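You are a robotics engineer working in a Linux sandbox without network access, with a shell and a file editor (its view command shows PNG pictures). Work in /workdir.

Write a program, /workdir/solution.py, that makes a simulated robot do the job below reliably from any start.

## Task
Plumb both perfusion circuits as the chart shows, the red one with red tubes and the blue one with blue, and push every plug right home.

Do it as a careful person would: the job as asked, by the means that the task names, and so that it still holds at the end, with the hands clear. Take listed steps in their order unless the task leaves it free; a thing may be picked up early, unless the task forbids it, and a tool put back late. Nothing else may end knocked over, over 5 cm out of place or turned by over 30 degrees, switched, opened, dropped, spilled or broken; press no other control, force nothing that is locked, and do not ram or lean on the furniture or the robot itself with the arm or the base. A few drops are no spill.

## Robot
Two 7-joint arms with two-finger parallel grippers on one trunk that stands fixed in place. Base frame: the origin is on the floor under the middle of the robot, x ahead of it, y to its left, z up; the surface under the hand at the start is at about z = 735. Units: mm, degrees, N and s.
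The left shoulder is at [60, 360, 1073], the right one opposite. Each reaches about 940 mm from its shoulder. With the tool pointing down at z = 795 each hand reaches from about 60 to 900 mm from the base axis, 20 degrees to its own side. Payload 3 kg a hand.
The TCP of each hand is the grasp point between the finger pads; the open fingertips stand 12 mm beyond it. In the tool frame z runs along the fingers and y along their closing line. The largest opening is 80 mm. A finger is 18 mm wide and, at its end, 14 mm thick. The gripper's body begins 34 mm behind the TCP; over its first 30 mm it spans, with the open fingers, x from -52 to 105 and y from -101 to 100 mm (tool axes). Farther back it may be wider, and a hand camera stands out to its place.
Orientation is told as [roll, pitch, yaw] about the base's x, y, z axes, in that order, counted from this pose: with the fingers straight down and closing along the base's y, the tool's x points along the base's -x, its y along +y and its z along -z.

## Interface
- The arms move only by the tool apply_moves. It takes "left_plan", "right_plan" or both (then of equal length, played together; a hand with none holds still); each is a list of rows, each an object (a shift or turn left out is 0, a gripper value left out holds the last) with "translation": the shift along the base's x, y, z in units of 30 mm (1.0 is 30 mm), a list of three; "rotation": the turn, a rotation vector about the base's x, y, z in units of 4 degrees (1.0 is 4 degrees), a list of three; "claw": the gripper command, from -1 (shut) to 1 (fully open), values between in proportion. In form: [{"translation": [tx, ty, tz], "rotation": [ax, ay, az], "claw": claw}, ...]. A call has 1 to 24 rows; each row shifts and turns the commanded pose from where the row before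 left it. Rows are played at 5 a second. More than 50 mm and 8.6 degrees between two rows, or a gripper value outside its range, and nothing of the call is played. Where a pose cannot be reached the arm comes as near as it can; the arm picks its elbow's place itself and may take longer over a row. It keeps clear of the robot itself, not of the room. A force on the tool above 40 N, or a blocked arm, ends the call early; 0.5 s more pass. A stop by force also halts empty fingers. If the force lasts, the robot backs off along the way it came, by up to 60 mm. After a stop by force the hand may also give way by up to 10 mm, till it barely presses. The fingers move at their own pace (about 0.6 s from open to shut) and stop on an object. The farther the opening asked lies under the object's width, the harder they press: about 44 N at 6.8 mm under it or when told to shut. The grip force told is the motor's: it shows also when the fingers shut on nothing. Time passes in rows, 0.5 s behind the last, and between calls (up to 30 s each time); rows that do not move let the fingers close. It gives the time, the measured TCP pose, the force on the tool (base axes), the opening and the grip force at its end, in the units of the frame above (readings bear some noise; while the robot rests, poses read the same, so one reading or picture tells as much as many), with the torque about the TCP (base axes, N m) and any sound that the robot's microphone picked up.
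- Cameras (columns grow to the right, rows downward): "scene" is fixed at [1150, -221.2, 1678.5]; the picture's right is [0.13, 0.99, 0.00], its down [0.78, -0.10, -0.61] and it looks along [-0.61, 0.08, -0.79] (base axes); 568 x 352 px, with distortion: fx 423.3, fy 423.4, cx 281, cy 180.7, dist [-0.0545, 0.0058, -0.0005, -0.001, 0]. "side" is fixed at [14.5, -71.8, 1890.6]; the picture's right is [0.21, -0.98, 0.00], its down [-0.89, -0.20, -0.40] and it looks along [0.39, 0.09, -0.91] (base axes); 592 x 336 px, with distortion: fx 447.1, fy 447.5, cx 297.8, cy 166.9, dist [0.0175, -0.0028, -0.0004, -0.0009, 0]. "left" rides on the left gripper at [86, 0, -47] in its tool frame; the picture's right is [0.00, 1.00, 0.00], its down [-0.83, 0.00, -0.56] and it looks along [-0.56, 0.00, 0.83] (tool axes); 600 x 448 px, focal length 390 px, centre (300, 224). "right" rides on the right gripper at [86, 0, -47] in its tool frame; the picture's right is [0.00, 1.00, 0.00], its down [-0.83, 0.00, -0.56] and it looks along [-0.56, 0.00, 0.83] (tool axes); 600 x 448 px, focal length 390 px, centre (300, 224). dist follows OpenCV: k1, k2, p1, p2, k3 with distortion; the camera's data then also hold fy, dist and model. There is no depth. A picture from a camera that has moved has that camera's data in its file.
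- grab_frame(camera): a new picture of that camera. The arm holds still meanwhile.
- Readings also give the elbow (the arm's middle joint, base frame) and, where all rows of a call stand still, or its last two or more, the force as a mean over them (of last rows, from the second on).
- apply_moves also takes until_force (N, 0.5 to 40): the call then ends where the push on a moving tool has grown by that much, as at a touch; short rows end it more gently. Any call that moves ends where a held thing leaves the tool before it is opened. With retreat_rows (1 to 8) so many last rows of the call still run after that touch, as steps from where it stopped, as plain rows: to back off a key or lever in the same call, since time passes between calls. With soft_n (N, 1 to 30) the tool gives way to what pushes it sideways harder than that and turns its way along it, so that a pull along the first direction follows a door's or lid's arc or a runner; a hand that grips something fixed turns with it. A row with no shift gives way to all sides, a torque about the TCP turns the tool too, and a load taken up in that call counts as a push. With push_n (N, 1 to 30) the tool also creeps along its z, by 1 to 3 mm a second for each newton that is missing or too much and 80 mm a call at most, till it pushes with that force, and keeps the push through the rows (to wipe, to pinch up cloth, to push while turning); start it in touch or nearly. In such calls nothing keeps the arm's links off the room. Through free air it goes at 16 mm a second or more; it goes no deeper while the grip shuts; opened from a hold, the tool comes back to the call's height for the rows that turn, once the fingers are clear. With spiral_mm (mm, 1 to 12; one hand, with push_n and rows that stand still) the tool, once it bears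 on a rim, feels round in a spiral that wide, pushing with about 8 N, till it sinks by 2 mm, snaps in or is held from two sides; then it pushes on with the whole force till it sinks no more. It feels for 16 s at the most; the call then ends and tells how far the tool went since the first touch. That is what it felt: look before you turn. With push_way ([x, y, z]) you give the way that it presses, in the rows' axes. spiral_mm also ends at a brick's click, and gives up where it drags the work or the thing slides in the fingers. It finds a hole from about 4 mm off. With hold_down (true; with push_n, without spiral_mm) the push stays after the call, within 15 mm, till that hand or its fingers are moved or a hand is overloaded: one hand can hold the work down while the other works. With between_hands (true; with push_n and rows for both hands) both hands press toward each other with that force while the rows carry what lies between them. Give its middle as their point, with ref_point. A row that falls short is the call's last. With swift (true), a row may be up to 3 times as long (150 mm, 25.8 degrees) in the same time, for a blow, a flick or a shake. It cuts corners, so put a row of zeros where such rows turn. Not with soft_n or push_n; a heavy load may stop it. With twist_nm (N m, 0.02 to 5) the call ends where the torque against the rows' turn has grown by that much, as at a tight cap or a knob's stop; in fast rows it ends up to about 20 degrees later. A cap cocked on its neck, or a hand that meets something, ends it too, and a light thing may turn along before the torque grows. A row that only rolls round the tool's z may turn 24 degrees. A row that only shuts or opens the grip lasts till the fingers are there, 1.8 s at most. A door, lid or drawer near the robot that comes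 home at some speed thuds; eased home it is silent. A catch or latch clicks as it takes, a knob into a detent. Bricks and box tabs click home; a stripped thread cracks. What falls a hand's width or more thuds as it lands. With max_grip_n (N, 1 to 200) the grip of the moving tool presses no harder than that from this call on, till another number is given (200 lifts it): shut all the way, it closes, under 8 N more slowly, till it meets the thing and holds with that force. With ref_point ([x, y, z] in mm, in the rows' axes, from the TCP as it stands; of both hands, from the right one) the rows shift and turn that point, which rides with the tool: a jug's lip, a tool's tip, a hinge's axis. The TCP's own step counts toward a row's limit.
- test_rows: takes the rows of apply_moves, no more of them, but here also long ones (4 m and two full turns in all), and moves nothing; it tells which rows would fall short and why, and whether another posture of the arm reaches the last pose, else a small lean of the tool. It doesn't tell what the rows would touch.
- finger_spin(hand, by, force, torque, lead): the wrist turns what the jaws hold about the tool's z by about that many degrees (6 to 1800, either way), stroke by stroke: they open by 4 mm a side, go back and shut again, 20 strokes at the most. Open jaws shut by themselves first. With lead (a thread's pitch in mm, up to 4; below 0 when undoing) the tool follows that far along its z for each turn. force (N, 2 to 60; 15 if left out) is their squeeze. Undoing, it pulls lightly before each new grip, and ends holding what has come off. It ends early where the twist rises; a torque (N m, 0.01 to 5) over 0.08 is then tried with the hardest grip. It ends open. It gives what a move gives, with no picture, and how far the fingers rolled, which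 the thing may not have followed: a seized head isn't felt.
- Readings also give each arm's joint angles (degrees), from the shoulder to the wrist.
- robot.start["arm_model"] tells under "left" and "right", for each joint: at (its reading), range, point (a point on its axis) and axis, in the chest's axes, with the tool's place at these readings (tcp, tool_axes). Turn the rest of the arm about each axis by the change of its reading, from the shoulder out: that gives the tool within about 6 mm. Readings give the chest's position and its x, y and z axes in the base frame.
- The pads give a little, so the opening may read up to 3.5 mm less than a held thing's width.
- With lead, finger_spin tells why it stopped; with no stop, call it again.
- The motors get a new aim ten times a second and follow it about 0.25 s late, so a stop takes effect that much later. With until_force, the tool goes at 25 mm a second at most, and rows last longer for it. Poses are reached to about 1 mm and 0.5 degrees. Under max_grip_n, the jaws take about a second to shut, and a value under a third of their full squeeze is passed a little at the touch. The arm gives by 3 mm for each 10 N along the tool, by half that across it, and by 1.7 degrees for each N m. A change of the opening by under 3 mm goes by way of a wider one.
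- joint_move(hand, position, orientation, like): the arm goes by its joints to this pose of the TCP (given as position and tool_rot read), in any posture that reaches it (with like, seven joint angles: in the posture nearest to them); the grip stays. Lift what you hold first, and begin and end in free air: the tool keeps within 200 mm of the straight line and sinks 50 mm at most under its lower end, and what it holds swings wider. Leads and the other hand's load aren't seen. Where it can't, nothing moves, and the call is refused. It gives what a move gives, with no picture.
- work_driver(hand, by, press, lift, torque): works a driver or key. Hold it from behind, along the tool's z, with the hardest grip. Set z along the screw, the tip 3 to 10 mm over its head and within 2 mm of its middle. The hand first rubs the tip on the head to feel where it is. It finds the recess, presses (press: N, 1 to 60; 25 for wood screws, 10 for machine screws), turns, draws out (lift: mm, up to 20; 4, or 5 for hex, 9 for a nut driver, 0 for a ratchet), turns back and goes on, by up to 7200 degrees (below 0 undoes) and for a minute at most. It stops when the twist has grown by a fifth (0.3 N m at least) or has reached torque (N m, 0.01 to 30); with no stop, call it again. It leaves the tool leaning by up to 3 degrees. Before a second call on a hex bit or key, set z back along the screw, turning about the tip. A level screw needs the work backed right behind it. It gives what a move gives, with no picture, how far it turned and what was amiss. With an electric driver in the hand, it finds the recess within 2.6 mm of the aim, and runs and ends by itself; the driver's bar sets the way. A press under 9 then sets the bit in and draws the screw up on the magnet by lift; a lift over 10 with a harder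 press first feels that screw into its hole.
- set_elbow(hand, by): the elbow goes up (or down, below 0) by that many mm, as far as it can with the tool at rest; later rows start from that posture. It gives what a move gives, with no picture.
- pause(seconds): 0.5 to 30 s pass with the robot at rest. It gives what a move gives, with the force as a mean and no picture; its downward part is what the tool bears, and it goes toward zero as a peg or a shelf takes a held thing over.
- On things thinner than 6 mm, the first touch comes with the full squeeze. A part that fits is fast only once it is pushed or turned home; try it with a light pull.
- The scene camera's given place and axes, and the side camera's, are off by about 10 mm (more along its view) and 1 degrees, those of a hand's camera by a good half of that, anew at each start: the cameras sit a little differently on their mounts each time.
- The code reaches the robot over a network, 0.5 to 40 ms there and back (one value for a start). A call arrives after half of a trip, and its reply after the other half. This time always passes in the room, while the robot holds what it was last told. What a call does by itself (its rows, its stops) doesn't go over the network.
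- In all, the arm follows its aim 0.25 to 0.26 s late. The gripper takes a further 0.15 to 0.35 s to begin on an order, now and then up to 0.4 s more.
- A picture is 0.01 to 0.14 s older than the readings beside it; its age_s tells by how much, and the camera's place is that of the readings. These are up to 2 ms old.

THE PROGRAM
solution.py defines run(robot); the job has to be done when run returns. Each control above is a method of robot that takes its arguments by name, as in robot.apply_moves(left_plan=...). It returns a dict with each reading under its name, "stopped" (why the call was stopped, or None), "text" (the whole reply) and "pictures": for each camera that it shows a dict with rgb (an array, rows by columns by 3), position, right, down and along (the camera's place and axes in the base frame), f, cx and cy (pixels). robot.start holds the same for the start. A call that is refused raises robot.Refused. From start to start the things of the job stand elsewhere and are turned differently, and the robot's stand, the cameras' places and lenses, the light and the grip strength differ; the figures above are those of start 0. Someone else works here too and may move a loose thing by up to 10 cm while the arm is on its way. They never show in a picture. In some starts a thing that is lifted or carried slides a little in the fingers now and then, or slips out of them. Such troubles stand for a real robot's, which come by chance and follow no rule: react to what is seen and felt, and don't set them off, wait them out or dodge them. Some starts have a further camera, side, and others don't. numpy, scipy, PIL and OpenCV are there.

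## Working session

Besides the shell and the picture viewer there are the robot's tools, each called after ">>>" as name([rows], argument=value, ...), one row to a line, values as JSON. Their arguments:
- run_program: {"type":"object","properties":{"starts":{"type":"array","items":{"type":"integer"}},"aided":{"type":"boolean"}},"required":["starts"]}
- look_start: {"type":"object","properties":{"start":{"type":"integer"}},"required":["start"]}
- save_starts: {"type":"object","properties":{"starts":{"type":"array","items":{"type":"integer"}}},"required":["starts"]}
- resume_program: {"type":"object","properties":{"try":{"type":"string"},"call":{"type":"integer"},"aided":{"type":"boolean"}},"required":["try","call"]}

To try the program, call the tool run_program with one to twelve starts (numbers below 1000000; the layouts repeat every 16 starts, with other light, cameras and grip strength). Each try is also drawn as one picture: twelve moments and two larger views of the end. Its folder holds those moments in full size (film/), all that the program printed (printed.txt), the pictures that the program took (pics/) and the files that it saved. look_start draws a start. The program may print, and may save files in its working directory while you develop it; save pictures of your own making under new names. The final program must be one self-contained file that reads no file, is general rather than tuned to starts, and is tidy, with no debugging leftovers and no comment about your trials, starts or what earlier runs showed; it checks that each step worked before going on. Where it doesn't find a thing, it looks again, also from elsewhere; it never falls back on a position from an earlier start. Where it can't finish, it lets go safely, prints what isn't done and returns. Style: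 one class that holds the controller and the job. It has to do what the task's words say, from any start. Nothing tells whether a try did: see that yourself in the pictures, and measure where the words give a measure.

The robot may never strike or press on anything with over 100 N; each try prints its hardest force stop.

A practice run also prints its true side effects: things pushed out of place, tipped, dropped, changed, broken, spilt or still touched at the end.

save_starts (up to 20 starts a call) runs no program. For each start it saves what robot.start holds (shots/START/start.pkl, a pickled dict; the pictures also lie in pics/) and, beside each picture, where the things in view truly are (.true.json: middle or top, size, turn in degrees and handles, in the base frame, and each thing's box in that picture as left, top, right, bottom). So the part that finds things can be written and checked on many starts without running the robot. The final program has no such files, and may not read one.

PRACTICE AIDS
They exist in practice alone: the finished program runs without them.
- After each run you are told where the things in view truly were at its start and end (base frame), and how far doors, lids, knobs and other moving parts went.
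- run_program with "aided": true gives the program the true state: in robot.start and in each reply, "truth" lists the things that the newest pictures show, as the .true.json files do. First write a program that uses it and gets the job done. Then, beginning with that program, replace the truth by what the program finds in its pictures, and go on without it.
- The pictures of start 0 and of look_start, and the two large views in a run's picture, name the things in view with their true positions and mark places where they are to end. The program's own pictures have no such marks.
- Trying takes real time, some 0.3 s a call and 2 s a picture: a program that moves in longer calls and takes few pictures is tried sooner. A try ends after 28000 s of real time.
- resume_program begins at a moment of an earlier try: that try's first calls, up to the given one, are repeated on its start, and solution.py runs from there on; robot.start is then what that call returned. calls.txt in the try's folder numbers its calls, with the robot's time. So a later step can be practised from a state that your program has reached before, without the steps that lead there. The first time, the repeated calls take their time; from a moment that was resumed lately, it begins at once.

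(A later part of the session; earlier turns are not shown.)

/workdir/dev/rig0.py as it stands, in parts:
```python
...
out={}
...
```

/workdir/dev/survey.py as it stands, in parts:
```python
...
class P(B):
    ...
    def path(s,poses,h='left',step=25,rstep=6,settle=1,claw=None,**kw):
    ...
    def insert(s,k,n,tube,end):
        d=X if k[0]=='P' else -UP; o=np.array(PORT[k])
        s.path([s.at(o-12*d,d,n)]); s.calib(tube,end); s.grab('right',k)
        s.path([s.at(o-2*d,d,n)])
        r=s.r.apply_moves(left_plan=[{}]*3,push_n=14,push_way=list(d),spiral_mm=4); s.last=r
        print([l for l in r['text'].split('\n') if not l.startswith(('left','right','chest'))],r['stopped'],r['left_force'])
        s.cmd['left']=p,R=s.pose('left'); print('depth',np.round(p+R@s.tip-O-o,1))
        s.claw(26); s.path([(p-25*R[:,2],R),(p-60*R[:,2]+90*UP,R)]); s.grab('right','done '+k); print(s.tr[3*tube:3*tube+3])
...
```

View /workdir/v/m.png

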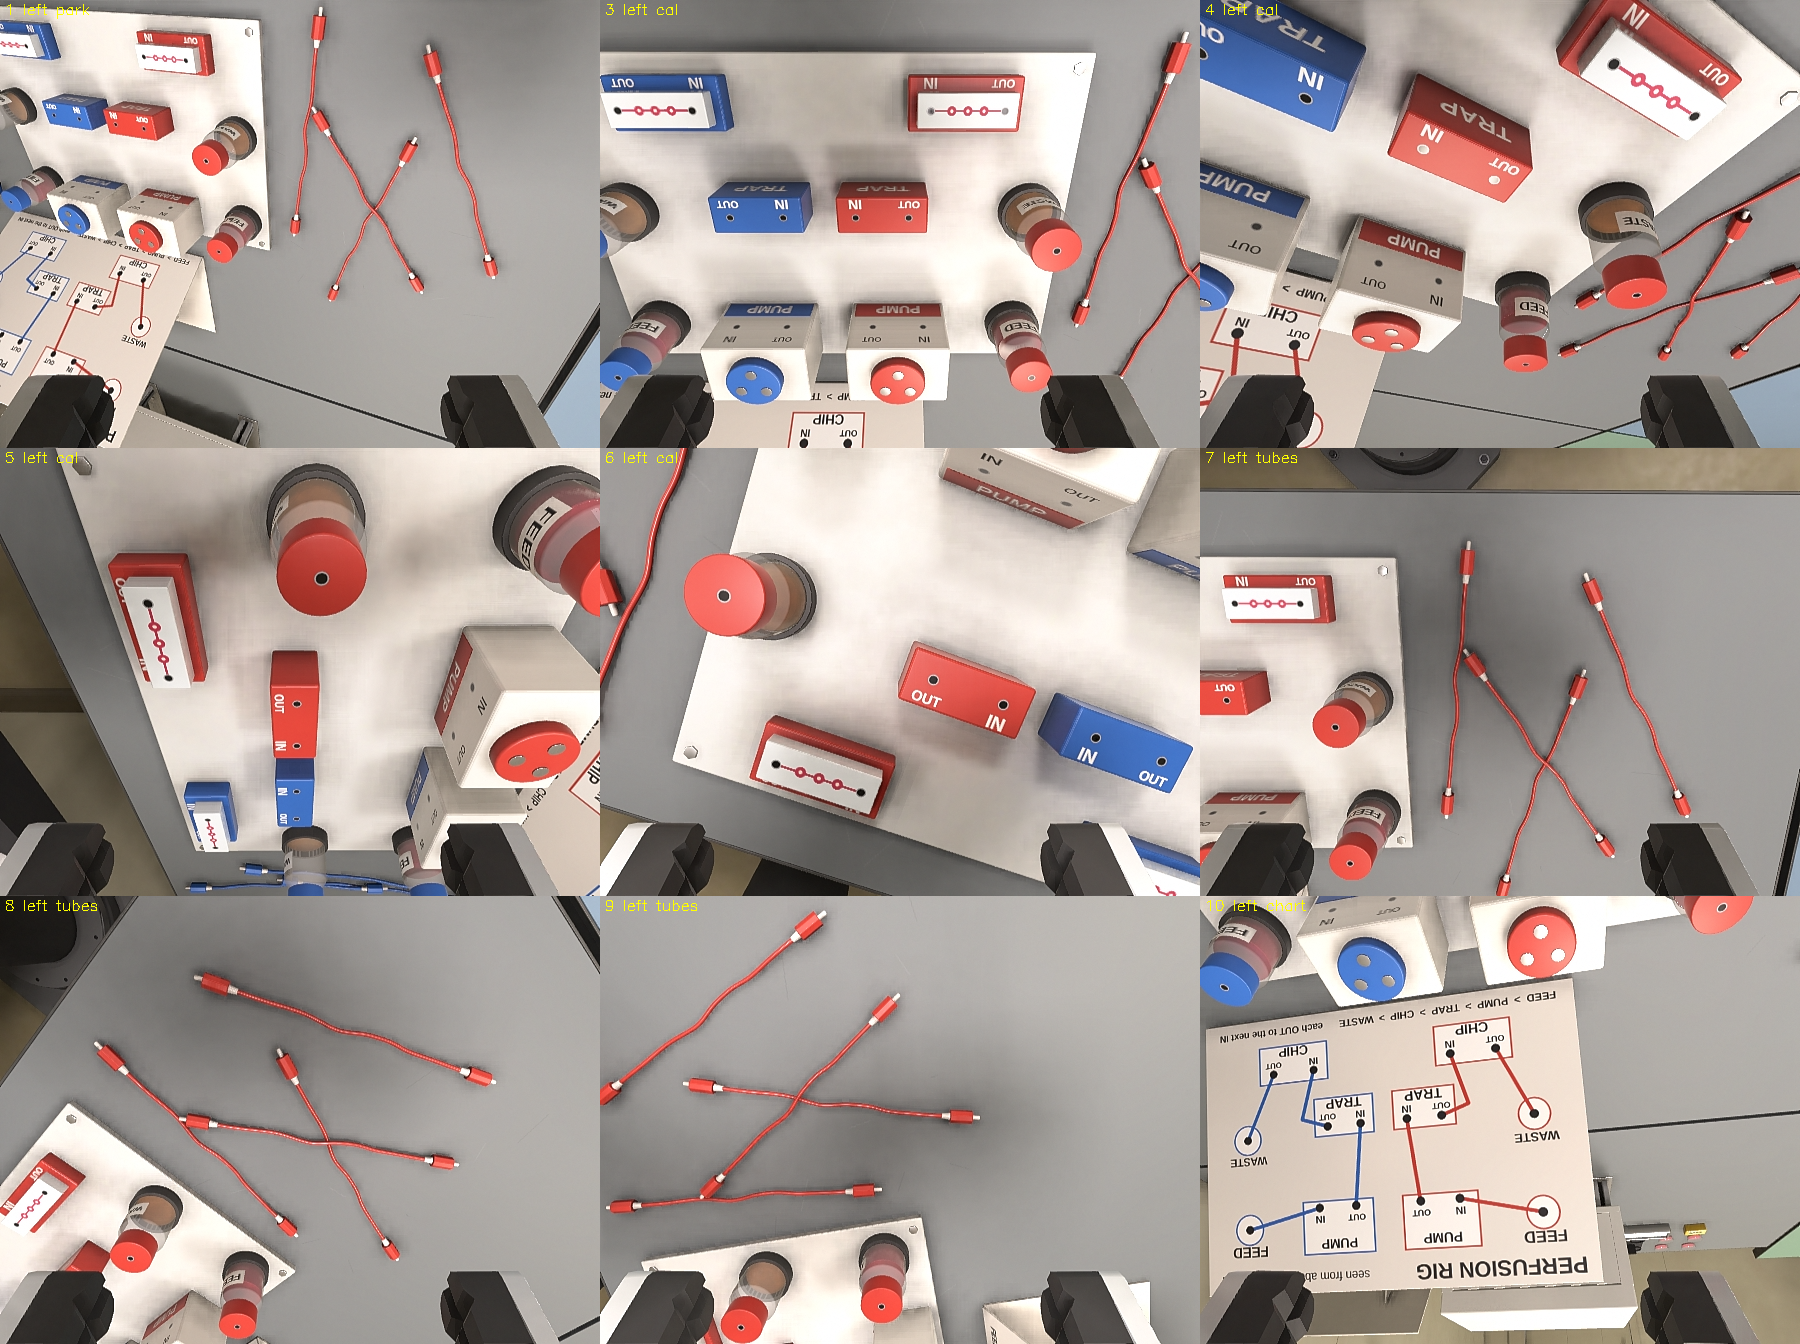

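```bash
cd /workdir; cat > dev/data.py <<'EOF'
import pickle,glob,numpy as np,cv2
def survey(s): return pickle.load(open(glob.glob(f'/workdir/runs/01[01]_start{s}/log.pkl')[0],'rb'))
EOF
python3 - <<'EOF'
import sys; sys.path.insert(0,'dev')
from data import *
for name,i in(('a',3),('b',10)):
    ims=[cv2.resize(survey(s)[i]['rgb'][::-1,::-1],(450,336),interpolation=cv2.INTER_AREA) for s in range(16,32)]
    cv2.imwrite(f'v/{name}.png',np.vstack([np.hstack(ims[4*r:4*r+4]) for r in range(4)])[...,::-1])
EOF
```

```text
(no output)
```

View /workdir/v/a.png

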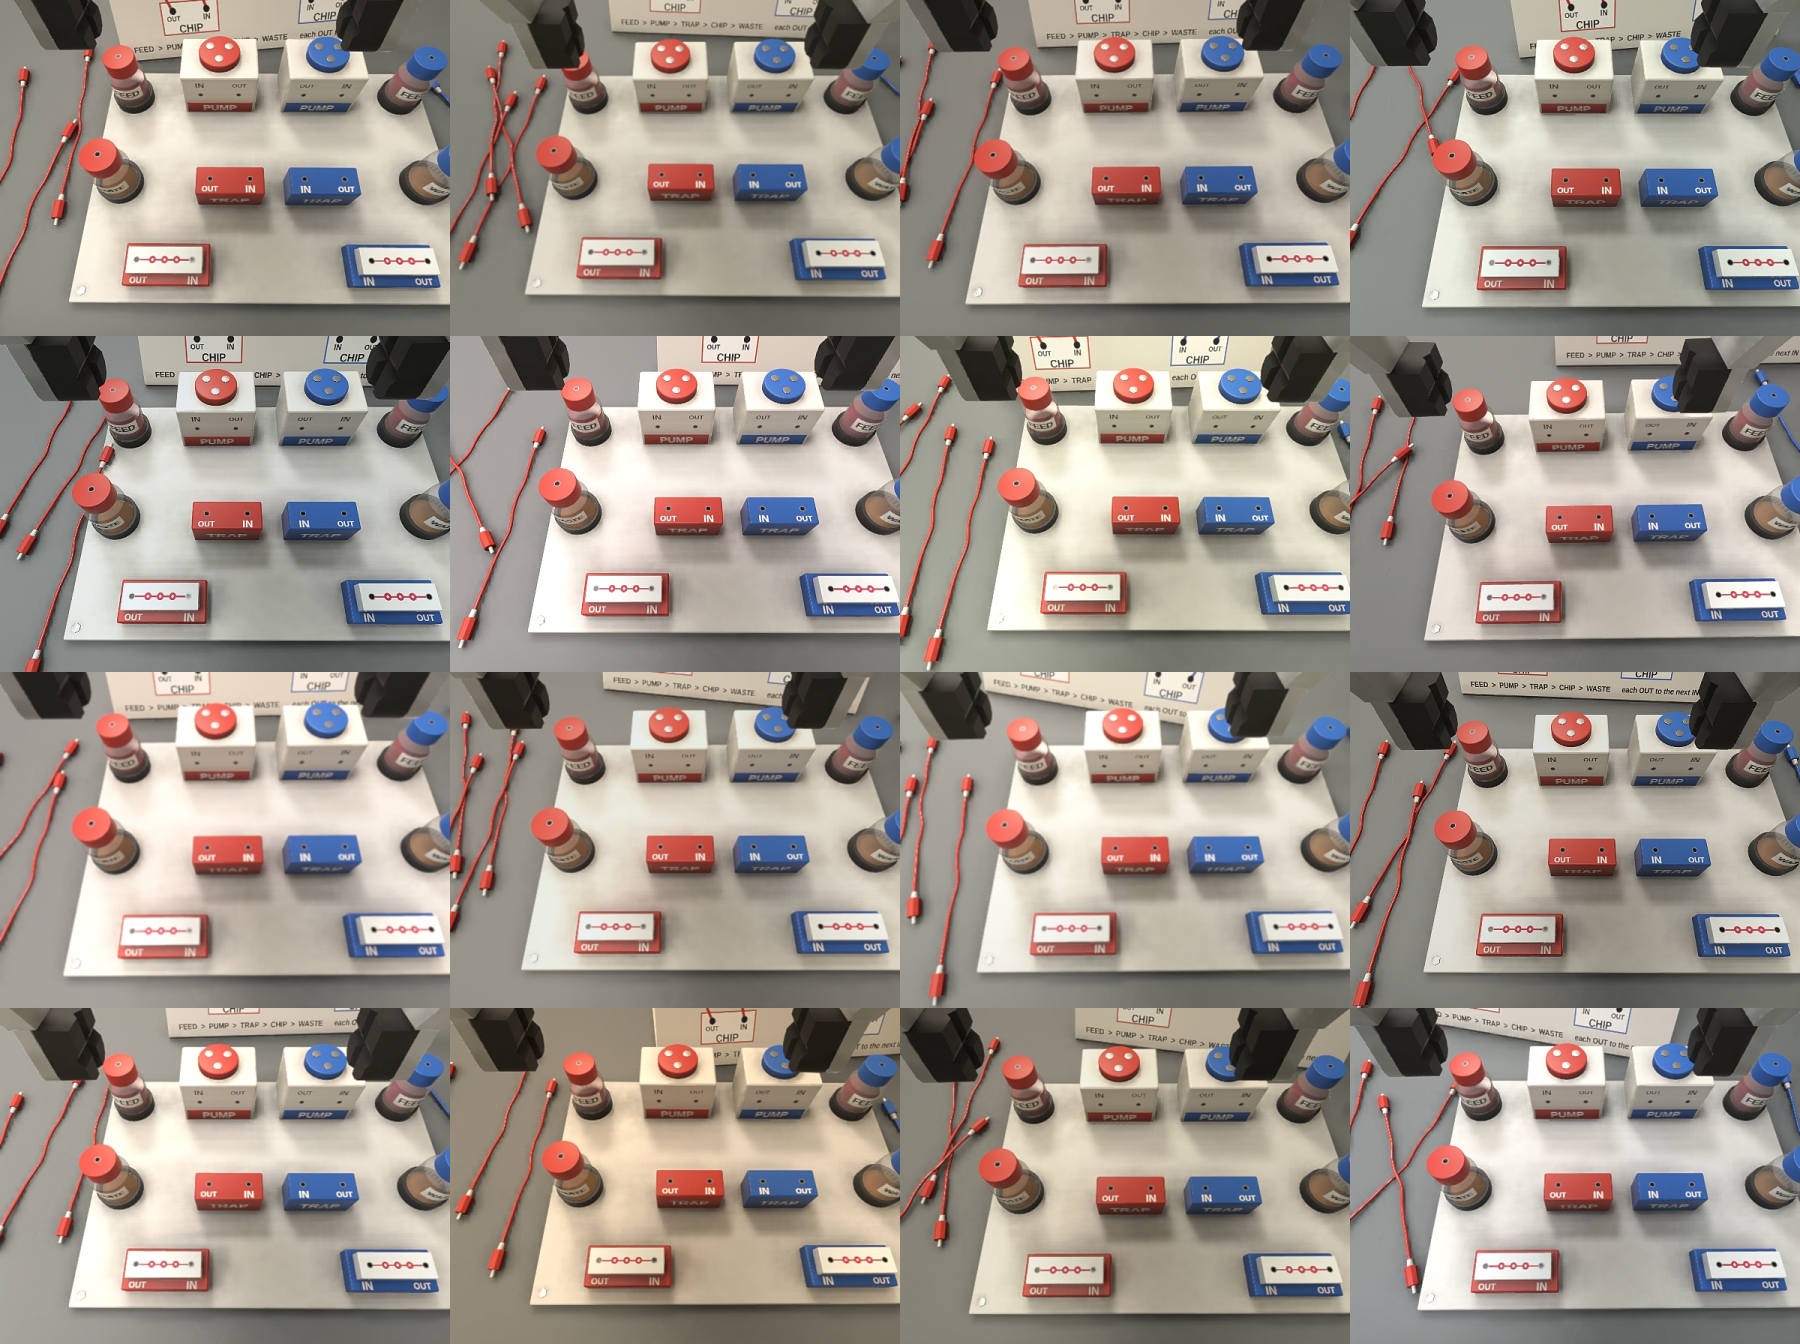

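View /workdir/v/b.png

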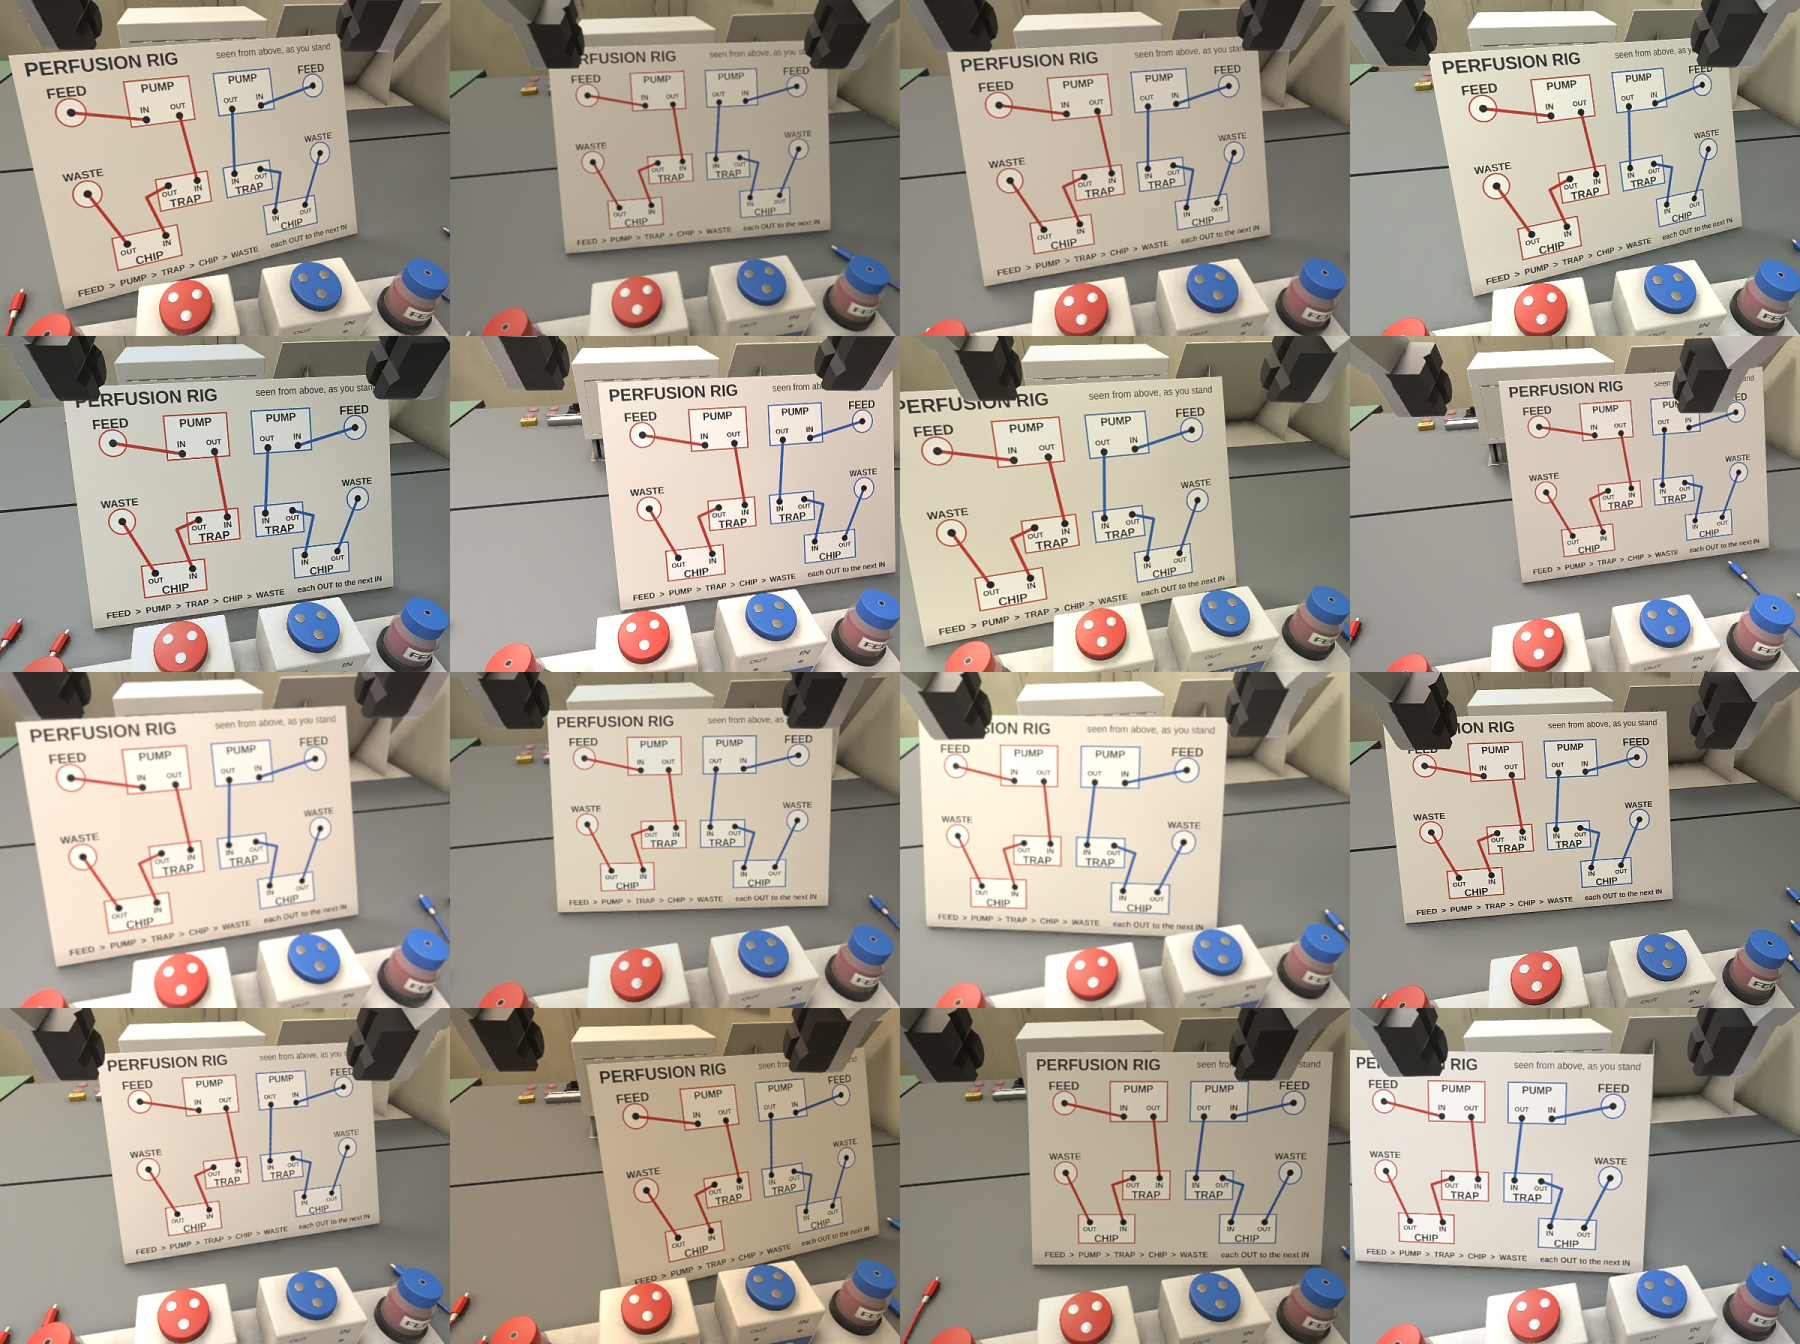

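```bash
mkdir -p /workdir/src; cd /workdir; cat > src/p0_head.py <<'EOF'
"""Plumbs the red and the blue perfusion circuit, each with the arm on its side.

Places on the rig are given as (u, v, z): u away from the robot, v from the rig's middle line
out to the circuit's own side, z above the plate's foot. Headings are in degrees: 0 points at
the robot, 90 outward and 180 at the chart. A plug is told by its tip and its axis, which points
the way it goes in.
"""
from itertools import product
from types import SimpleNamespace

import cv2
import numpy as np
from scipy.ndimage import map_coordinates, maximum_filter
from scipy.optimize import least_squares
from scipy.spatial.transform import Rotation

UP = np.array([0.0, 0.0, 1.0])
TOOL_DOWN = np.diag([-1.0, 1.0, -1.0])
TABLE = 735.0
SIDE = {"left": 1, "right": -1}
COLOUR = {"left": "red", "right": "blue"}

PORTS = {
    "FEED": (109.5, 185, 88), "WASTE": (-20.7, 185, 88),
    "PUMP IN": (83.6, 89, 50), "PUMP OUT": (83.6, 41, 50),
    "TRAP IN": (-30.8, 30, 50.2), "TRAP OUT": (-30.8, 74, 50.2),
    "CHIP IN": (-115.8, 90, 42.2), "CHIP OUT": (-115.8, 146, 42.2),
}
CAMERA_AT = np.array([86.0, 0.0, -47.0])
CAMERA_ALONG = np.array([-0.56, 0.0, 0.83])
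CAMERA_TILT = 34.0
FINGER_ROW = 375


class Plumber:
    """The controller of both arms and the plumbing job."""

    def __init__(self, robot):
        self.robot = robot
        self.reading = robot.start
        self.rng = np.random.default_rng(0)
        self.origin = np.array([550.0, 0.0, TABLE])
        self.turn = np.eye(3)
        self.mount = {hand: np.zeros(6) for hand in SIDE}
        self.balance = {}
        self.port_offset = {key: np.zeros(3) for key in product(SIDE, PORTS)}

    @staticmethod
    def unit(v):
        return v / np.maximum(np.linalg.norm(v, axis=-1, keepdims=True), 1e-9)

    def place(self, hand, uvz):
        """Base coordinates of a place on the side of this hand's circuit."""
        return self.origin + (np.asarray(uvz, float) * [1, SIDE[hand], 1]) @ self.turn.T

    def local(self, hand, point):
        return (point - self.origin) @ self.turn * [1, SIDE[hand], 1]

    def heading(self, hand, degrees):
        a = np.radians(degrees)
        return self.turn @ [-np.cos(a), SIDE[hand] * np.sin(a), 0]

    def port(self, hand, name):
        """The middle of a port's mouth and the way into it."""
        way = self.turn[:, 0] if name.startswith("PUMP") else -UP
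        return self.place(hand, PORTS[name]) + self.port_offset[hand, name], way

EOF
cat > src/p2_see.py <<'EOF'
    # ------------------------------------------------------------------ pictures

    def view(self, camera, picture):
        """A picture with its brightness and with how red and how blue each pixel is."""
        rgb = picture["rgb"].astype(np.float32) + 6
        if camera not in self.balance:
            grey = np.median((rgb / rgb.mean(2, keepdims=True))[rgb.min(2) > 60], axis=0)
            self.balance[camera] = (1 / grey).astype(np.float32)
        r, g, b = (rgb * self.balance[camera]).transpose(2, 0, 1)
        tint = {"red": np.clip((0.85 - np.maximum(g, b) / r) / 0.42, 0, 1),
                "blue": np.clip((0.85 - r / b) / 0.45, 0, 1) * (b > g)}
        return SimpleNamespace(
            camera=camera, value=rgb.max(2), tint=tint, eye=np.array(picture["position"], float),
            axes=np.stack([picture["right"], picture["down"], picture["along"]], 1),
            f=picture["f"], centre=np.array([picture["cx"], picture["cy"]]),
            k1=picture["dist"][0] if "dist" in picture else 0.0)

    def optics(self, view):
        """Where the camera truly was, and its axes."""
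        mount = self.mount.get(view.camera, np.zeros(6))
        return view.eye + view.axes @ mount[:3], view.axes @ Rotation.from_rotvec(mount[3:]).as_matrix()

    def project(self, view, points):
        eye, axes = self.optics(view)
        q = (points - eye) @ axes
        xy = q[..., :2] / np.maximum(q[..., 2:], 1.0)
        if view.k1:
            xy = xy * (1 + view.k1 * np.minimum((xy ** 2).sum(-1, keepdims=True), 1))
        return xy * view.f + view.centre

    def sample(self, view, image, points):
        pixel = self.project(view, points)
        return map_coordinates(image, [pixel[..., 1], pixel[..., 0]], order=1)

    def in_frame(self, view, points, border=6):
        x, y = np.moveaxis(self.project(view, points), -1, 0)
        return (x > border) & (x < view.value.shape[1] - border) & (y > border) & (y < FINGER_ROW)

    # ------------------------------------------------------------------ the rig

    def match_rig(self, views):
        """Places the rig roughly, by its coloured caps, pump heads, traps and chip holders."""
        marks = [(u + 12 * np.cos(a), v + 12 * np.sin(a), 87)
                 for u, v in ((109, 185), (-21, 185), (122, 65)) for a in np.arange(6) * np.pi / 3]
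        marks += [(u, v, 50) for u in (-42, -22) for v in (22, 42, 62, 82)]
        marks += [(-134, v, 21) for v in (80, 100, 120, 140, 156)]

        def best(xs, ys, yaws, blur):
            grid = np.array(list(product(xs, ys, yaws)), float)
            turns = Rotation.from_rotvec(np.radians(grid[:, 2:]) * UP).as_matrix()
            score = 0
            for hand, view in product(SIDE, views):
                points = np.einsum("nij,mj->nmi", turns, np.array(marks) * [1, SIDE[hand], 1])
                points += np.c_[grid[:, :2], np.full(len(grid), TABLE)][:, None]
                tint = cv2.GaussianBlur(view.tint[COLOUR[hand]], (0, 0), blur * view.f / 500)
                score = score + self.sample(view, tint, points).mean(1)
            return grid[np.argmax(score)]

        x, y, yaw = best(range(350, 800, 15), range(-350, 351, 15), range(-30, 31, 6), 5)
        x, y, yaw = best(x + np.arange(-15, 16, 3), y + np.arange(-15, 16, 3), yaw + np.arange(-6, 7), 2)
        self.origin = np.array([x, y, TABLE])
        self.turn = Rotation.from_rotvec(np.radians(yaw) * UP).as_matrix()

    def port_patch(self, view, key, reach):
        """The face round a port, seen square on: its points, brightness and likeness to a dark hole."""
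        mouth, way = self.port(*key)
        if not self.in_frame(view, mouth) or self.unit(mouth - self.optics(view)[0]) @ way < 0.4:
            return None
        steps = np.arange(-reach - 6, reach + 6.1, 0.5)
        across = self.turn[:, 1]
        points = mouth + steps[:, None, None] * across + steps[None, :, None] * np.cross(way, across)
        value = self.sample(view, view.value, points)
        smooth = cv2.GaussianBlur(value, (0, 0), 1.6)
        ring = np.min([np.roll(smooth, (round(9 * np.cos(a)), round(9 * np.sin(a))), (0, 1))
                       for a in np.arange(12) * np.pi / 6], axis=0)
        hole = np.clip(1 - (smooth + 10) / (ring + 10), 0, 1)
        return points, value, np.pad(hole[12:-12, 12:-12], 12)

    def sight_ports(self, view, reach):
        """The pixels of the open ports that lie within reach (mm) of where they are expected."""
        patches = {key: self.port_patch(view, key, reach) for key in self.port_offset
                   if reach < 10 or not key[1].startswith("PUMP")}
        patches = {key: patch for key, patch in patches.items() if patch}
        if not patches:
            return []
        votes = sum(maximum_filter(np.minimum(hole, 0.4), 13) for _, _, hole in patches.values())
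        rows, columns = np.indices(votes.shape)
        i, j = np.unravel_index(np.argmax(cv2.GaussianBlur(votes, (0, 0), 3)), votes.shape)
        agreed = np.hypot(rows - i, columns - j) < 14
        sightings = []
        for key, (points, value, hole) in patches.items():
            i, j = np.unravel_index(np.argmax(hole * agreed), hole.shape)
            if hole[i, j] < 0.2:
                continue
            for _ in range(3):
                disc = np.hypot(rows - i, columns - j) < 8
                low, high = value[disc].min(), np.percentile(value[disc], 75)
                weight = np.clip((high - value) / (high - low + 1) - 0.35, 0, 0.3) * disc + 1e-9
                i, j = np.average(rows, weights=weight), np.average(columns, weights=weight)
            sightings.append((view, key, self.project(view, np.average(points.reshape(-1, 3), 0, weight.ravel()))))
        return sightings

    def adjust(self, sightings, port_slack):
        """Fits the rig's pose, the ports and both camera mounts; returns each sighting's miss in pixels."""
        keys = list(self.port_offset)
        groups = {}
        for view, key, pixel in sightings:
            groups.setdefault(id(view), (view, [], []))
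            groups[id(view)][1].append(key)
            groups[id(view)][2].append(pixel)
        slack = np.r_[1e3, 1e3, 3, 1, np.tile([8, 8, 8, 0.02, 0.02, 0.02], 2), np.full(3 * len(keys), port_slack)]

        def misses(x):
            self.origin = x[:3] + TABLE * UP
            self.turn = Rotation.from_rotvec(x[3] * UP).as_matrix()
            self.mount = dict(zip(SIDE, x[4:16].reshape(2, 6)))
            self.port_offset = dict(zip(keys, x[16:].reshape(-1, 3)))
            mouths = {key: self.port(*key)[0] for key in keys}
            return np.concatenate([self.project(view, np.array([mouths[key] for key in seen])) - pixels
                                   for view, seen, pixels in groups.values()])

        start = np.r_[self.origin - TABLE * UP, Rotation.from_matrix(self.turn).as_rotvec()[2],
                      np.ravel(list(self.mount.values())), np.zeros(3 * len(keys))]
        fit = least_squares(lambda x: np.r_[misses(x).ravel() / 0.3, x / slack], start,
                            loss="soft_l1", x_scale=np.minimum(slack, 5), max_nfev=25)
        return np.linalg.norm(misses(fit.x), axis=1)

    def calibrate(self, views):
        """Measures the ports and the camera mounts; True if every port was seen and all agrees."""
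        for reach, port_slack in ((28, 0.05), (7, 0.05), (3, 0.3)):
            sightings = [s for view in views for s in self.sight_ports(view, reach)]
            if len(sightings) < 20:
                return False
            good = [s for s, miss in zip(sightings, self.adjust(sightings, port_slack)) if miss < 1]
        return (len(good) > 0.7 * len(sightings) and {key for _, key, _ in good} == set(self.port_offset)
                and all(sum(view.camera == hand for view, _, _ in good) >= 14 for hand in SIDE))

EOF
cat > dev/t_cal.py <<'EOF'
import sys,time; sys.path.insert(0,'dev')
from data import *
exec(open('src/p0_head.py').read()+open('src/p2_see.py').read())
np.set_printoptions(precision=2,suppress=True,linewidth=200)
offs=[];out={}
for s in range(16,32):
    L=survey(s); P=Plumber(SimpleNamespace(start={})); t=time.time()
    V=[P.view(d['cam'],d) for d in L]
    P.match_rig(V[:3]); o=P.origin.copy(); y0=np.degrees(np.arctan2(P.turn[1,0],P.turn[0,0])); t1=time.time()
    C=[v for v,d in zip(V,L) if d['tag']=='cal']
    ok=P.calibrate(C); t2=time.time()
    S=[x for v in C for x in P.sight_ports(v,3)]; m=P.adjust(S,0.3)
    print(s,ok,P.origin,'%.2f'%np.degrees(np.arctan2(P.turn[1,0],P.turn[0,0])),(o-P.origin)[:2].round(),y0.round(),len(S),'miss %.2f %.2f'%(np.median(m),m.max()),*[np.r_[P.mount[h][:3],np.degrees(P.mount[h][3:])].round(1) for h in SIDE],'%.1f %.1f'%(t1-t,t2-t1))
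    offs.append(list(P.port_offset.values())); out[s]=(P.origin,P.turn,P.mount,P.port_offset,P.balance)
pickle.dump(out,open('dev/cal.pkl','wb'))
for k,m,sd in zip(P.port_offset,np.mean(offs,0),np.std(offs,0)): print(k,m,sd)
EOF
python3 dev/t_cal.py
```

```text
16 True [ 525.79 -100.5   735.71] -0.09 [7. 2.] 0.0 78 miss 0.26 0.65 [-2.3 -2.6 -1.6  0.9  0.1 -0.2] [-7.3  6.8 -7.  -0.4  0.2  0.1] 2.8 5.7
17 True [626.15 -50.53 735.72] 0.08 [-6. -8.] 0.0 76 miss 0.24 0.99 [ 5.1 -1.9 -7.2 -0.6  0.8 -0.3] [  0.8   0.7 -20.7   0.1   0.7  -0.7] 2.9 5.8
18 True [476.8  -49.96 734.25] 0.39 [ 5. -3.] -1.0 77 miss 0.49 1.88 [-3.9 -5.3  4.  -0.3  0.3 -0.1] [ 1.  -2.3  1.3  0.3 -0.3 -0.7] 3.2 4.7
19 True [526.12  50.2  735.19] 0.19 [-2.  8.] 0.0 78 miss 0.28 0.96 [-2.3  2.6  8.5 -0.1 -0.4 -0.3] [ 2.5 -6.7 -9.6  0.  -0.3 -0.4] 2.4 4.2
20 True [575.61 -50.64 735.49] -0.18 [ 2. -8.] 0.0 76 miss 0.19 0.61 [2.9 3.8 9.2 0.4 0.4 0.3] [  4.3  -3.6 -17.1  -0.4   0.1   0.2] 2.6 4.9
21 True [ 525.83 -100.83  735.21] -0.25 [-5.  3.] 0.0 73 miss 0.18 1.22 [ 5.3 -1.7  3.7 -0.   0.2  0.1] [-2.3  5.3  2.2  0.2  0.1  0.8] 2.6 4.8
22 False [ 475.63 -149.19  734.53] 0.12 [-6.  9.] 0.0 70 miss 0.15 0.86 [ 6.1  0.9  3.5  0.4 -0.3 -0.2] [-1.7  0.6 12.   0.3 -0.3 -0.3] 3.0 5.2
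23 True [525.21 -99.82 735.11] -0.12 [5. 2.] 1.0 78 miss 0.20 1.16 [-4.9  2.6 -4.9  0.1  0.3  0.8] [ 1.6 -6.4 -3.1  0.   0.   0.8] 2.6 4.2
24 True [576.6  -50.36 734.96] 0.12 [-2. -6.] 0.0 76 miss 0.24 1.17 [-0.3 -1.9 11.2 -0.1  0.1  0. ] [-4.  -1.6 -0.   0.   0.1 -0. ] 2.8 4.5
25 True [625.41 -99.68 734.99] 0.13 [ 4. -4.] 0.0 80 miss 0.16 0.69 [-3.4 -3.1  1.   0.   0.1  0. ] [  2.6  -0.6 -10.2   0.4   0.4  -0.3] 2.8 4.4
26 False [576.    -0.2  735.06] 0.02 [-1.  7.] 0.0 76 miss 0.23 0.96 [-4.3  0.  -1.3  0.2 -0.4  0.5] [-3.   2.8  3.3  0.1  0.6 -0.6] 2.7 5.5
27 True [ 476.07 -149.27  735.2 ] 0.03 [-6.  0.] 0.0 78 miss 0.14 0.67 [-1.   2.4  0.7 -0.6  0.2  0.1] [ 0.2  1.7  5.1  0.1 -0.  -0.3] 2.6 5.4
28 True [625.   -50.47 734.86] -0.32 [-5. -6.] 1.0 78 miss 0.21 0.69 [-0.7  2.9  4.1 -0.1  0.4  0.2] [-2.2  0.4 -7.4  0.   0.5  0.9] 2.8 4.0
29 True [576.13 -50.23 735.25] 0.05 [-13.  12.] 0.0 73 miss 0.24 0.83 [-2.2 -1.4  1.9 -1.  -0.7  0. ] [-1.3  2.7 10.6 -0.4 -0.1  0.2] 2.6 5.6
30 True [525.54 -50.36 734.85] -0.18 [-2.  3.] 1.0 80 miss 0.29 1.12 [-6.4  4.2  5.5  0.2  0.2  0.6] [-0.6 -0.6 -3.2 -0.2  0.3  0.1] 2.6 4.2
31 True [ 526.29 -149.7   734.84] 0.24 [-2.  1.] 0.0 79 miss 0.17 1.20 [-1.4  1.8  2.7  0.2 -0.4 -0. ] [-2.6  9.3  1.3  0.4  0.8  0. ] 2.3 4.6
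('left', 'FEED') [-0.01  0.12  0.07] [0.09 0.2  0.24]
('left', 'WASTE') [-0.13  0.07  0.14] [0.11 0.63 0.26]
('left', 'PUMP IN') [ 0.19  0.   -0.13] [0.27 0.25 0.11]
('left', 'PUMP OUT') [ 0.06 -0.02  0.01] [0.11 0.11 0.16]
('left', 'TRAP IN') [-0.01 -0.02 -0.08] [0.04 0.08 0.16]
('left', 'TRAP OUT') [-0.01  0.02 -0.09] [0.04 0.19 0.18]
('left', 'CHIP IN') [0.02 0.03 0.02] [0.25 0.3  0.13]
('left', 'CHIP OUT') [-0.03  0.02  0.02] [0.24 0.46 0.13]
('right', 'FEED') [-0.07 -0.11 -0.02] [0.06 0.19 0.21]
('right', 'WASTE') [-0.1   0.02  0.15] [0.13 0.54 0.22]
('right', 'PUMP IN') [ 0.11 -0.   -0.04] [0.22 0.17 0.13]
('right', 'PUMP OUT') [ 0.06  0.03 -0.03] [0.13 0.08 0.15]
('right', 'TRAP IN') [ 0.    0.01 -0.  ] [0.05 0.12 0.11]
('right', 'TRAP OUT') [-0.   -0.01  0.02] [0.04 0.24 0.12]
('right', 'CHIP IN') [ 0.03 -0.02  0.01] [0.24 0.3  0.11]
('right', 'CHIP OUT') [ 0.04 -0.01  0.  ] [0.21 0.44 0.12]
```

```bash
cd /workdir; python3 - <<'EOF'
import sys; sys.path.insert(0,'dev')
from data import *
for s in (16,17,18,19,20):
    L=survey(s); print(s,[(d['cam'],d['f'],d['cx'],d['cy'],d.get('dist'),d['rgb'].shape) for d in L[:3]])
EOF
cat > dev/t_cal2.py <<'EOF'
import sys,time; sys.path.insert(0,'dev')
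from data import *
exec(open('src/p0_head.py').read()+open('src/p2_see.py').read())
np.set_printoptions(precision=2,suppress=True,linewidth=200)
cal=pickle.load(open('dev/cal.pkl','rb'))
for s in range(16,32):
    L=survey(s); P=Plumber(SimpleNamespace(start={})); P.origin,P.turn,P.mount,_,P.balance=cal[s]
    C=[P.view(d['cam'],d) for d in L if d['tag']=='cal']
    S=[x for v in C for x in P.sight_ports(v,3)]
    def res(x):
        P.origin=x[:3]; P.turn=Rotation.from_rotvec(x[3]*UP).as_matrix(); P.mount=dict(zip(SIDE,x[4:16].reshape(2,6))); r=[]
        for v,k,px in S:
            e=x[16:20] if v.camera=='left' else x[20:24]
            xy=(P.project(v,P.port(*k)[0])-v.centre)/v.f
            r.append(xy*(1+e[0]+e[1]*xy@xy)*v.f+v.centre+e[2:]-px)
        return np.ravel(r)
    x0=np.r_[P.origin,0,P.mount['left'],P.mount['right'],np.zeros(8)]; line=[]
    for free in([],[0],[0,1],[0,1,2,3]):
        idx=list(range(16))+[16+i for i in free]+[20+i for i in free]
        def f(y): x=x0.copy(); x[idx]=y; return res(x)
        r=least_squares(f,x0[idx],x_scale='jac'); line.append(np.sqrt(np.mean(r.fun**2)))
        if free==[0,1]: keep=r.x.copy()
    print(s,np.array(line),keep[:3],'%.2f'%np.degrees(keep[3]),keep[16:]*100,keep[[6,12]],r.x[[18,19,22,23]].round(1))
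EOF
python3 dev/t_cal2.py
```

```text
16 [('scene', 447.4, 281.0, 180.7, array([-0.0545,  0.0058, -0.0005, -0.001 ,  0.    ]), (352, 568, 3)), ('left', 390.0, 300.0, 224.0, None, (448, 600, 3)), ('right', 390.0, 300.0, 224.0, None, (448, 600, 3))]
17 [('scene', 339.0, 281.0, 180.7, array([-0.0545,  0.0058, -0.0005, -0.001 ,  0.    ]), (352, 568, 3)), ('left', 390.0, 300.0, 224.0, None, (448, 600, 3)), ('right', 390.0, 300.0, 224.0, None, (448, 600, 3))]
18 [('scene', 419.7, 281.0, 180.7, array([-0.0545,  0.0058, -0.0005, -0.001 ,  0.    ]), (352, 568, 3)), ('left', 390.0, 300.0, 224.0, None, (448, 600, 3)), ('right', 390.0, 300.0, 224.0, None, (448, 600, 3))]
19 [('scene', 434.2, 281.0, 180.7, array([-0.0545,  0.0058, -0.0005, -0.001 ,  0.    ]), (352, 568, 3)), ('left', 390.0, 300.0, 224.0, None, (448, 600, 3)), ('right', 390.0, 300.0, 224.0, None, (448, 600, 3))]
20 [('scene', 375.1, 281.0, 180.7, array([-0.0545,  0.0058, -0.0005, -0.001 ,  0.    ]), (352, 568, 3)), ('left', 390.0, 300.0, 224.0, None, (448, 600, 3)), ('right', 390.0, 300.0, 224.0, None, (448, 600, 3))]
16 [0.35 0.34 0.34 0.32] [ 525.78 -100.5   735.97] -0.10 [ 0.34 -0.07 -0.21  0.23] [-2.06 -6.66] [ 0.2  0.2 -2.  -0.6]
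17 [0.46 0.46 0.46 0.44] [626.12 -50.55 736.26] 0.07 [ 0.11 -0.45 -0.22 -0.15] [ -6.67 -19.83] [-0.6 -1.  -1.8  0.9]
18 [0.56 0.53 0.52 0.49] [476.8  -50.   733.92] 0.37 [ 1.06  0.07 -0.08  0.68] [1.25 1.12] [-0.3 -2.5  2.6 -0.1]
19 [0.3  0.28 0.28 0.27] [526.17  50.19 734.99] 0.21 [ 0.67 -0.03  0.03 -0.22] [ 6.92 -9.1 ] [ 0.4 -1.6  0.2  0.5]
20 [0.25 0.25 0.25 0.23] [575.61 -50.65 735.61] -0.18 [ 0.24 -0.37  0.   -0.14] [  9.27 -16.86] [-0.5 -0.  -1.7 -1.1]
21 [0.45 0.45 0.45 0.43] [ 525.81 -100.8   735.51] -0.26 [ 0.04 -0.43  0.09  0.06] [4.58 2.26] [-0.1  0.2 -2.7 -1.3]
22 [0.41 0.4  0.4  0.38] [ 475.66 -149.17  734.04] 0.12 [0.49 0.09 0.23 0.21] [ 1.99 11.23] [-0.8 -2.1  0.3 -2.6]
23 [0.44 0.43 0.43 0.4 ] [525.22 -99.8  734.62] -0.11 [0.07 0.29 0.56 0.22] [-5.46 -5.13] [-1.8 -1.2  0.9 -1.4]
24 [0.5  0.5  0.49 0.46] [576.57 -50.36 735.24] 0.13 [ 0.02 -0.84 -0.41  0.05] [12.21  1.47] [ 1.2 -2.  -2.2 -0. ]
25 [0.45 0.44 0.44 0.41] [625.5  -99.7  734.39] 0.13 [0.26 0.3  0.21 0.19] [ -0.22 -11.23] [-1.  -1.1  1.5 -1.9]
26 [0.47 0.47 0.46 0.44] [575.97  -0.11 735.45] 0.03 [ 0.02 -0.38  0.23 -0.26] [-0.61  3.36] [ 0.9 -1.7 -1.9 -0.3]
27 [0.38 0.37 0.36 0.35] [ 476.09 -149.26  734.78] 0.05 [0.14 0.46 0.36 0.52] [-0.17  3.59] [-1.   0.5  1.   0.4]
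28 [0.33 0.32 0.32 0.31] [625.03 -50.48 734.58] -0.31 [0.3  0.12 0.08 0.2 ] [ 3.18 -8.09] [-1.1  0.2  0.6 -1.5]
29 [0.46 0.46 0.45 0.42] [576.05 -50.14 735.49] 0.06 [ 0.32 -0.16  0.43 -0.53] [ 1.86 10.36] [ 0.9 -0.8 -3.1 -0.7]
30 [0.38 0.36 0.35 0.33] [525.57 -50.36 734.39] -0.17 [ 0.34  0.47  0.8  -0.03] [ 4.44 -5.39] [-1.7 -0.5 -0.6 -0.2]
31 [0.23 0.22 0.22 0.22] [ 526.27 -149.7   734.83] 0.26 [ 0.3  -0.1  -0.01 -0.18] [2.25 1.7 ] [ 0.2 -0.9 -0.2  1.1]
```

```bash
cd /workdir; cat > dev/t_cal3.py <<'EOF'
import sys,time; sys.path.insert(0,'dev')
from data import *
exec(open('src/p0_head.py').read()+open('src/p2_see.py').read())
np.set_printoptions(precision=2,suppress=True,linewidth=200)
cal=pickle.load(open('dev/cal.pkl','rb'))
for s in (18,21,24,22):
    L=survey(s); P=Plumber(SimpleNamespace(start={})); P.origin,P.turn,P.mount,_,P.balance=cal[s]
    D=[d for d in L if d['tag']=='cal']; C=[P.view(d['cam'],d) for d in D]
    S=[x for v in C for x in P.sight_ports(v,3)]
    m=P.adjust(S,3); print(s,P.origin,np.median(m),np.sqrt(np.mean(m**2)/2))
    if s!=22:
      print(np.array(list(P.port_offset.values())).T)
    for v,d in zip(C,D):
        r=np.array([P.project(v,P.port(*k)[0])-px for w,k,px in S if w is v]); print('  ',d['age_s'],len(r),r.mean(0),r.std(0))
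    print(set(P.port_offset)-{k for _,k,_ in S})
EOF
python3 dev/t_cal3.py
```

```text
18 [476.79 -49.89 734.4 ] 0.3965554525127202 0.5199337116714156
[[ 0.62 -0.36  0.    0.02 -0.02 -0.08  0.23  0.15 -0.9  -0.42  0.22 -0.16  0.06  0.06  0.32  0.24]
 [ 0.72 -0.37 -0.13 -0.14  0.01 -0.15 -0.4  -0.58  0.65  0.15 -0.18  0.18  0.1   0.15  0.02 -0.01]
 [-1.58 -0.54 -0.38 -0.34  0.2  -0.01  0.11 -0.13  1.2   0.52 -0.29  0.05  0.29  0.41 -0.04 -0.18]]
   0.125 15 [0.09 0.35] [0.14 0.29]
   0.115 9 [-0.04 -0.15] [0.74 0.16]
   0.122 9 [-0.04 -0.11] [0.1  0.29]
   0.119 7 [-0.12 -0.14] [0.13 0.02]
   0.129 15 [-0.4  -0.17] [0.26 0.22]
   0.13 8 [ 0.45 -0.09] [0.53 0.39]
   0.116 7 [0.18 1.29] [0.86 0.6 ]
   0.106 7 [ 0.26 -0.07] [0.46 0.04]
set()
21 [ 525.91 -100.8   735.16] 0.15108356420659386 0.17776205995084088
[[ 0.15 -0.19  0.75  0.27 -0.05 -0.06 -0.43 -0.48 -0.14 -0.21  0.81  0.45  0.02 -0.05 -0.41 -0.37]
 [ 0.75  0.89  0.4   0.18  0.02  0.24  0.44  0.72 -0.6  -0.79 -0.44 -0.06 -0.23 -0.46 -0.41 -0.62]
 [ 0.88  0.58 -0.16  0.32 -0.17 -0.23 -0.03  0.04  0.13 -0.08 -0.5  -0.01 -0.14 -0.1  -0.12 -0.23]]
   0.049 13 [ 0.09 -0.  ] [0.15 0.11]
   0.04 7 [-0.1 -0.1] [0.13 0.16]
   0.036 9 [0.06 0.01] [0.13 0.08]
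   0.029 7 [-0.15  0.09] [0.28 0.08]
   0.028 15 [ 0.08 -0.01] [0.12 0.07]
   0.032 8 [-0.11  0.01] [0.18 0.11]
   0.022 8 [-0.06  0.1 ] [0.12 0.04]
   0.036 6 [ 0.04 -0.28] [0.1  0.41]
set()
24 [576.7  -50.34 734.82] 0.21844449649345454 0.24837658072375698
[[-0.04 -0.07  0.97  0.43 -0.1  -0.08 -0.39 -0.49  0.03 -0.17  0.59  0.28 -0.05 -0.05 -0.41 -0.4 ]
 [ 0.54  1.05  0.49  0.13  0.15  0.35  0.34  0.53 -0.55 -0.75 -0.37 -0.22 -0.13 -0.34 -0.49 -0.69]
 [ 0.48 -0.44 -0.82 -0.01 -0.21 -0.29 -0.16 -0.16  0.28  0.73 -0.19  0.22 -0.06 -0.01  0.2   0.24]]
   0.119 13 [-0.2   0.15] [0.28 0.16]
   0.105 9 [ 0.26 -0.19] [0.26 0.22]
   0.11 9 [0.12 0.15] [0.23 0.24]
   0.096 7 [-0.1  -0.35] [0.09 0.4 ]
   0.094 15 [-0.05 -0.09] [0.13 0.1 ]
   0.096 8 [0.11 0.02] [0.16 0.15]
   0.12 8 [-0.06  0.05] [0.12 0.08]
   0.12 7 [0.04 0.15] [0.12 0.18]
set()
22 [ 475.68 -149.21  734.6 ] 0.14165576107867395 0.18659095908791973
   0.116 12 [-0.    0.06] [0.14 0.04]
   0.117 8 [ 0.05 -0.05] [0.15 0.07]
   0.099 6 [0.06 0.01] [0.06 0.1 ]
   0.086 7 [-0.09 -0.03] [0.12 0.11]
   0.092 13 [-0.07  0.06] [0.08 0.15]
   0.089 9 [-0.04 -0.02] [0.3  0.12]
   0.12 8 [0.24 0.12] [0.24 0.14]
   0.1 7 [-0.06 -0.21] [0.29 0.24]
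{('right', 'FEED'), ('left', 'FEED')}
```

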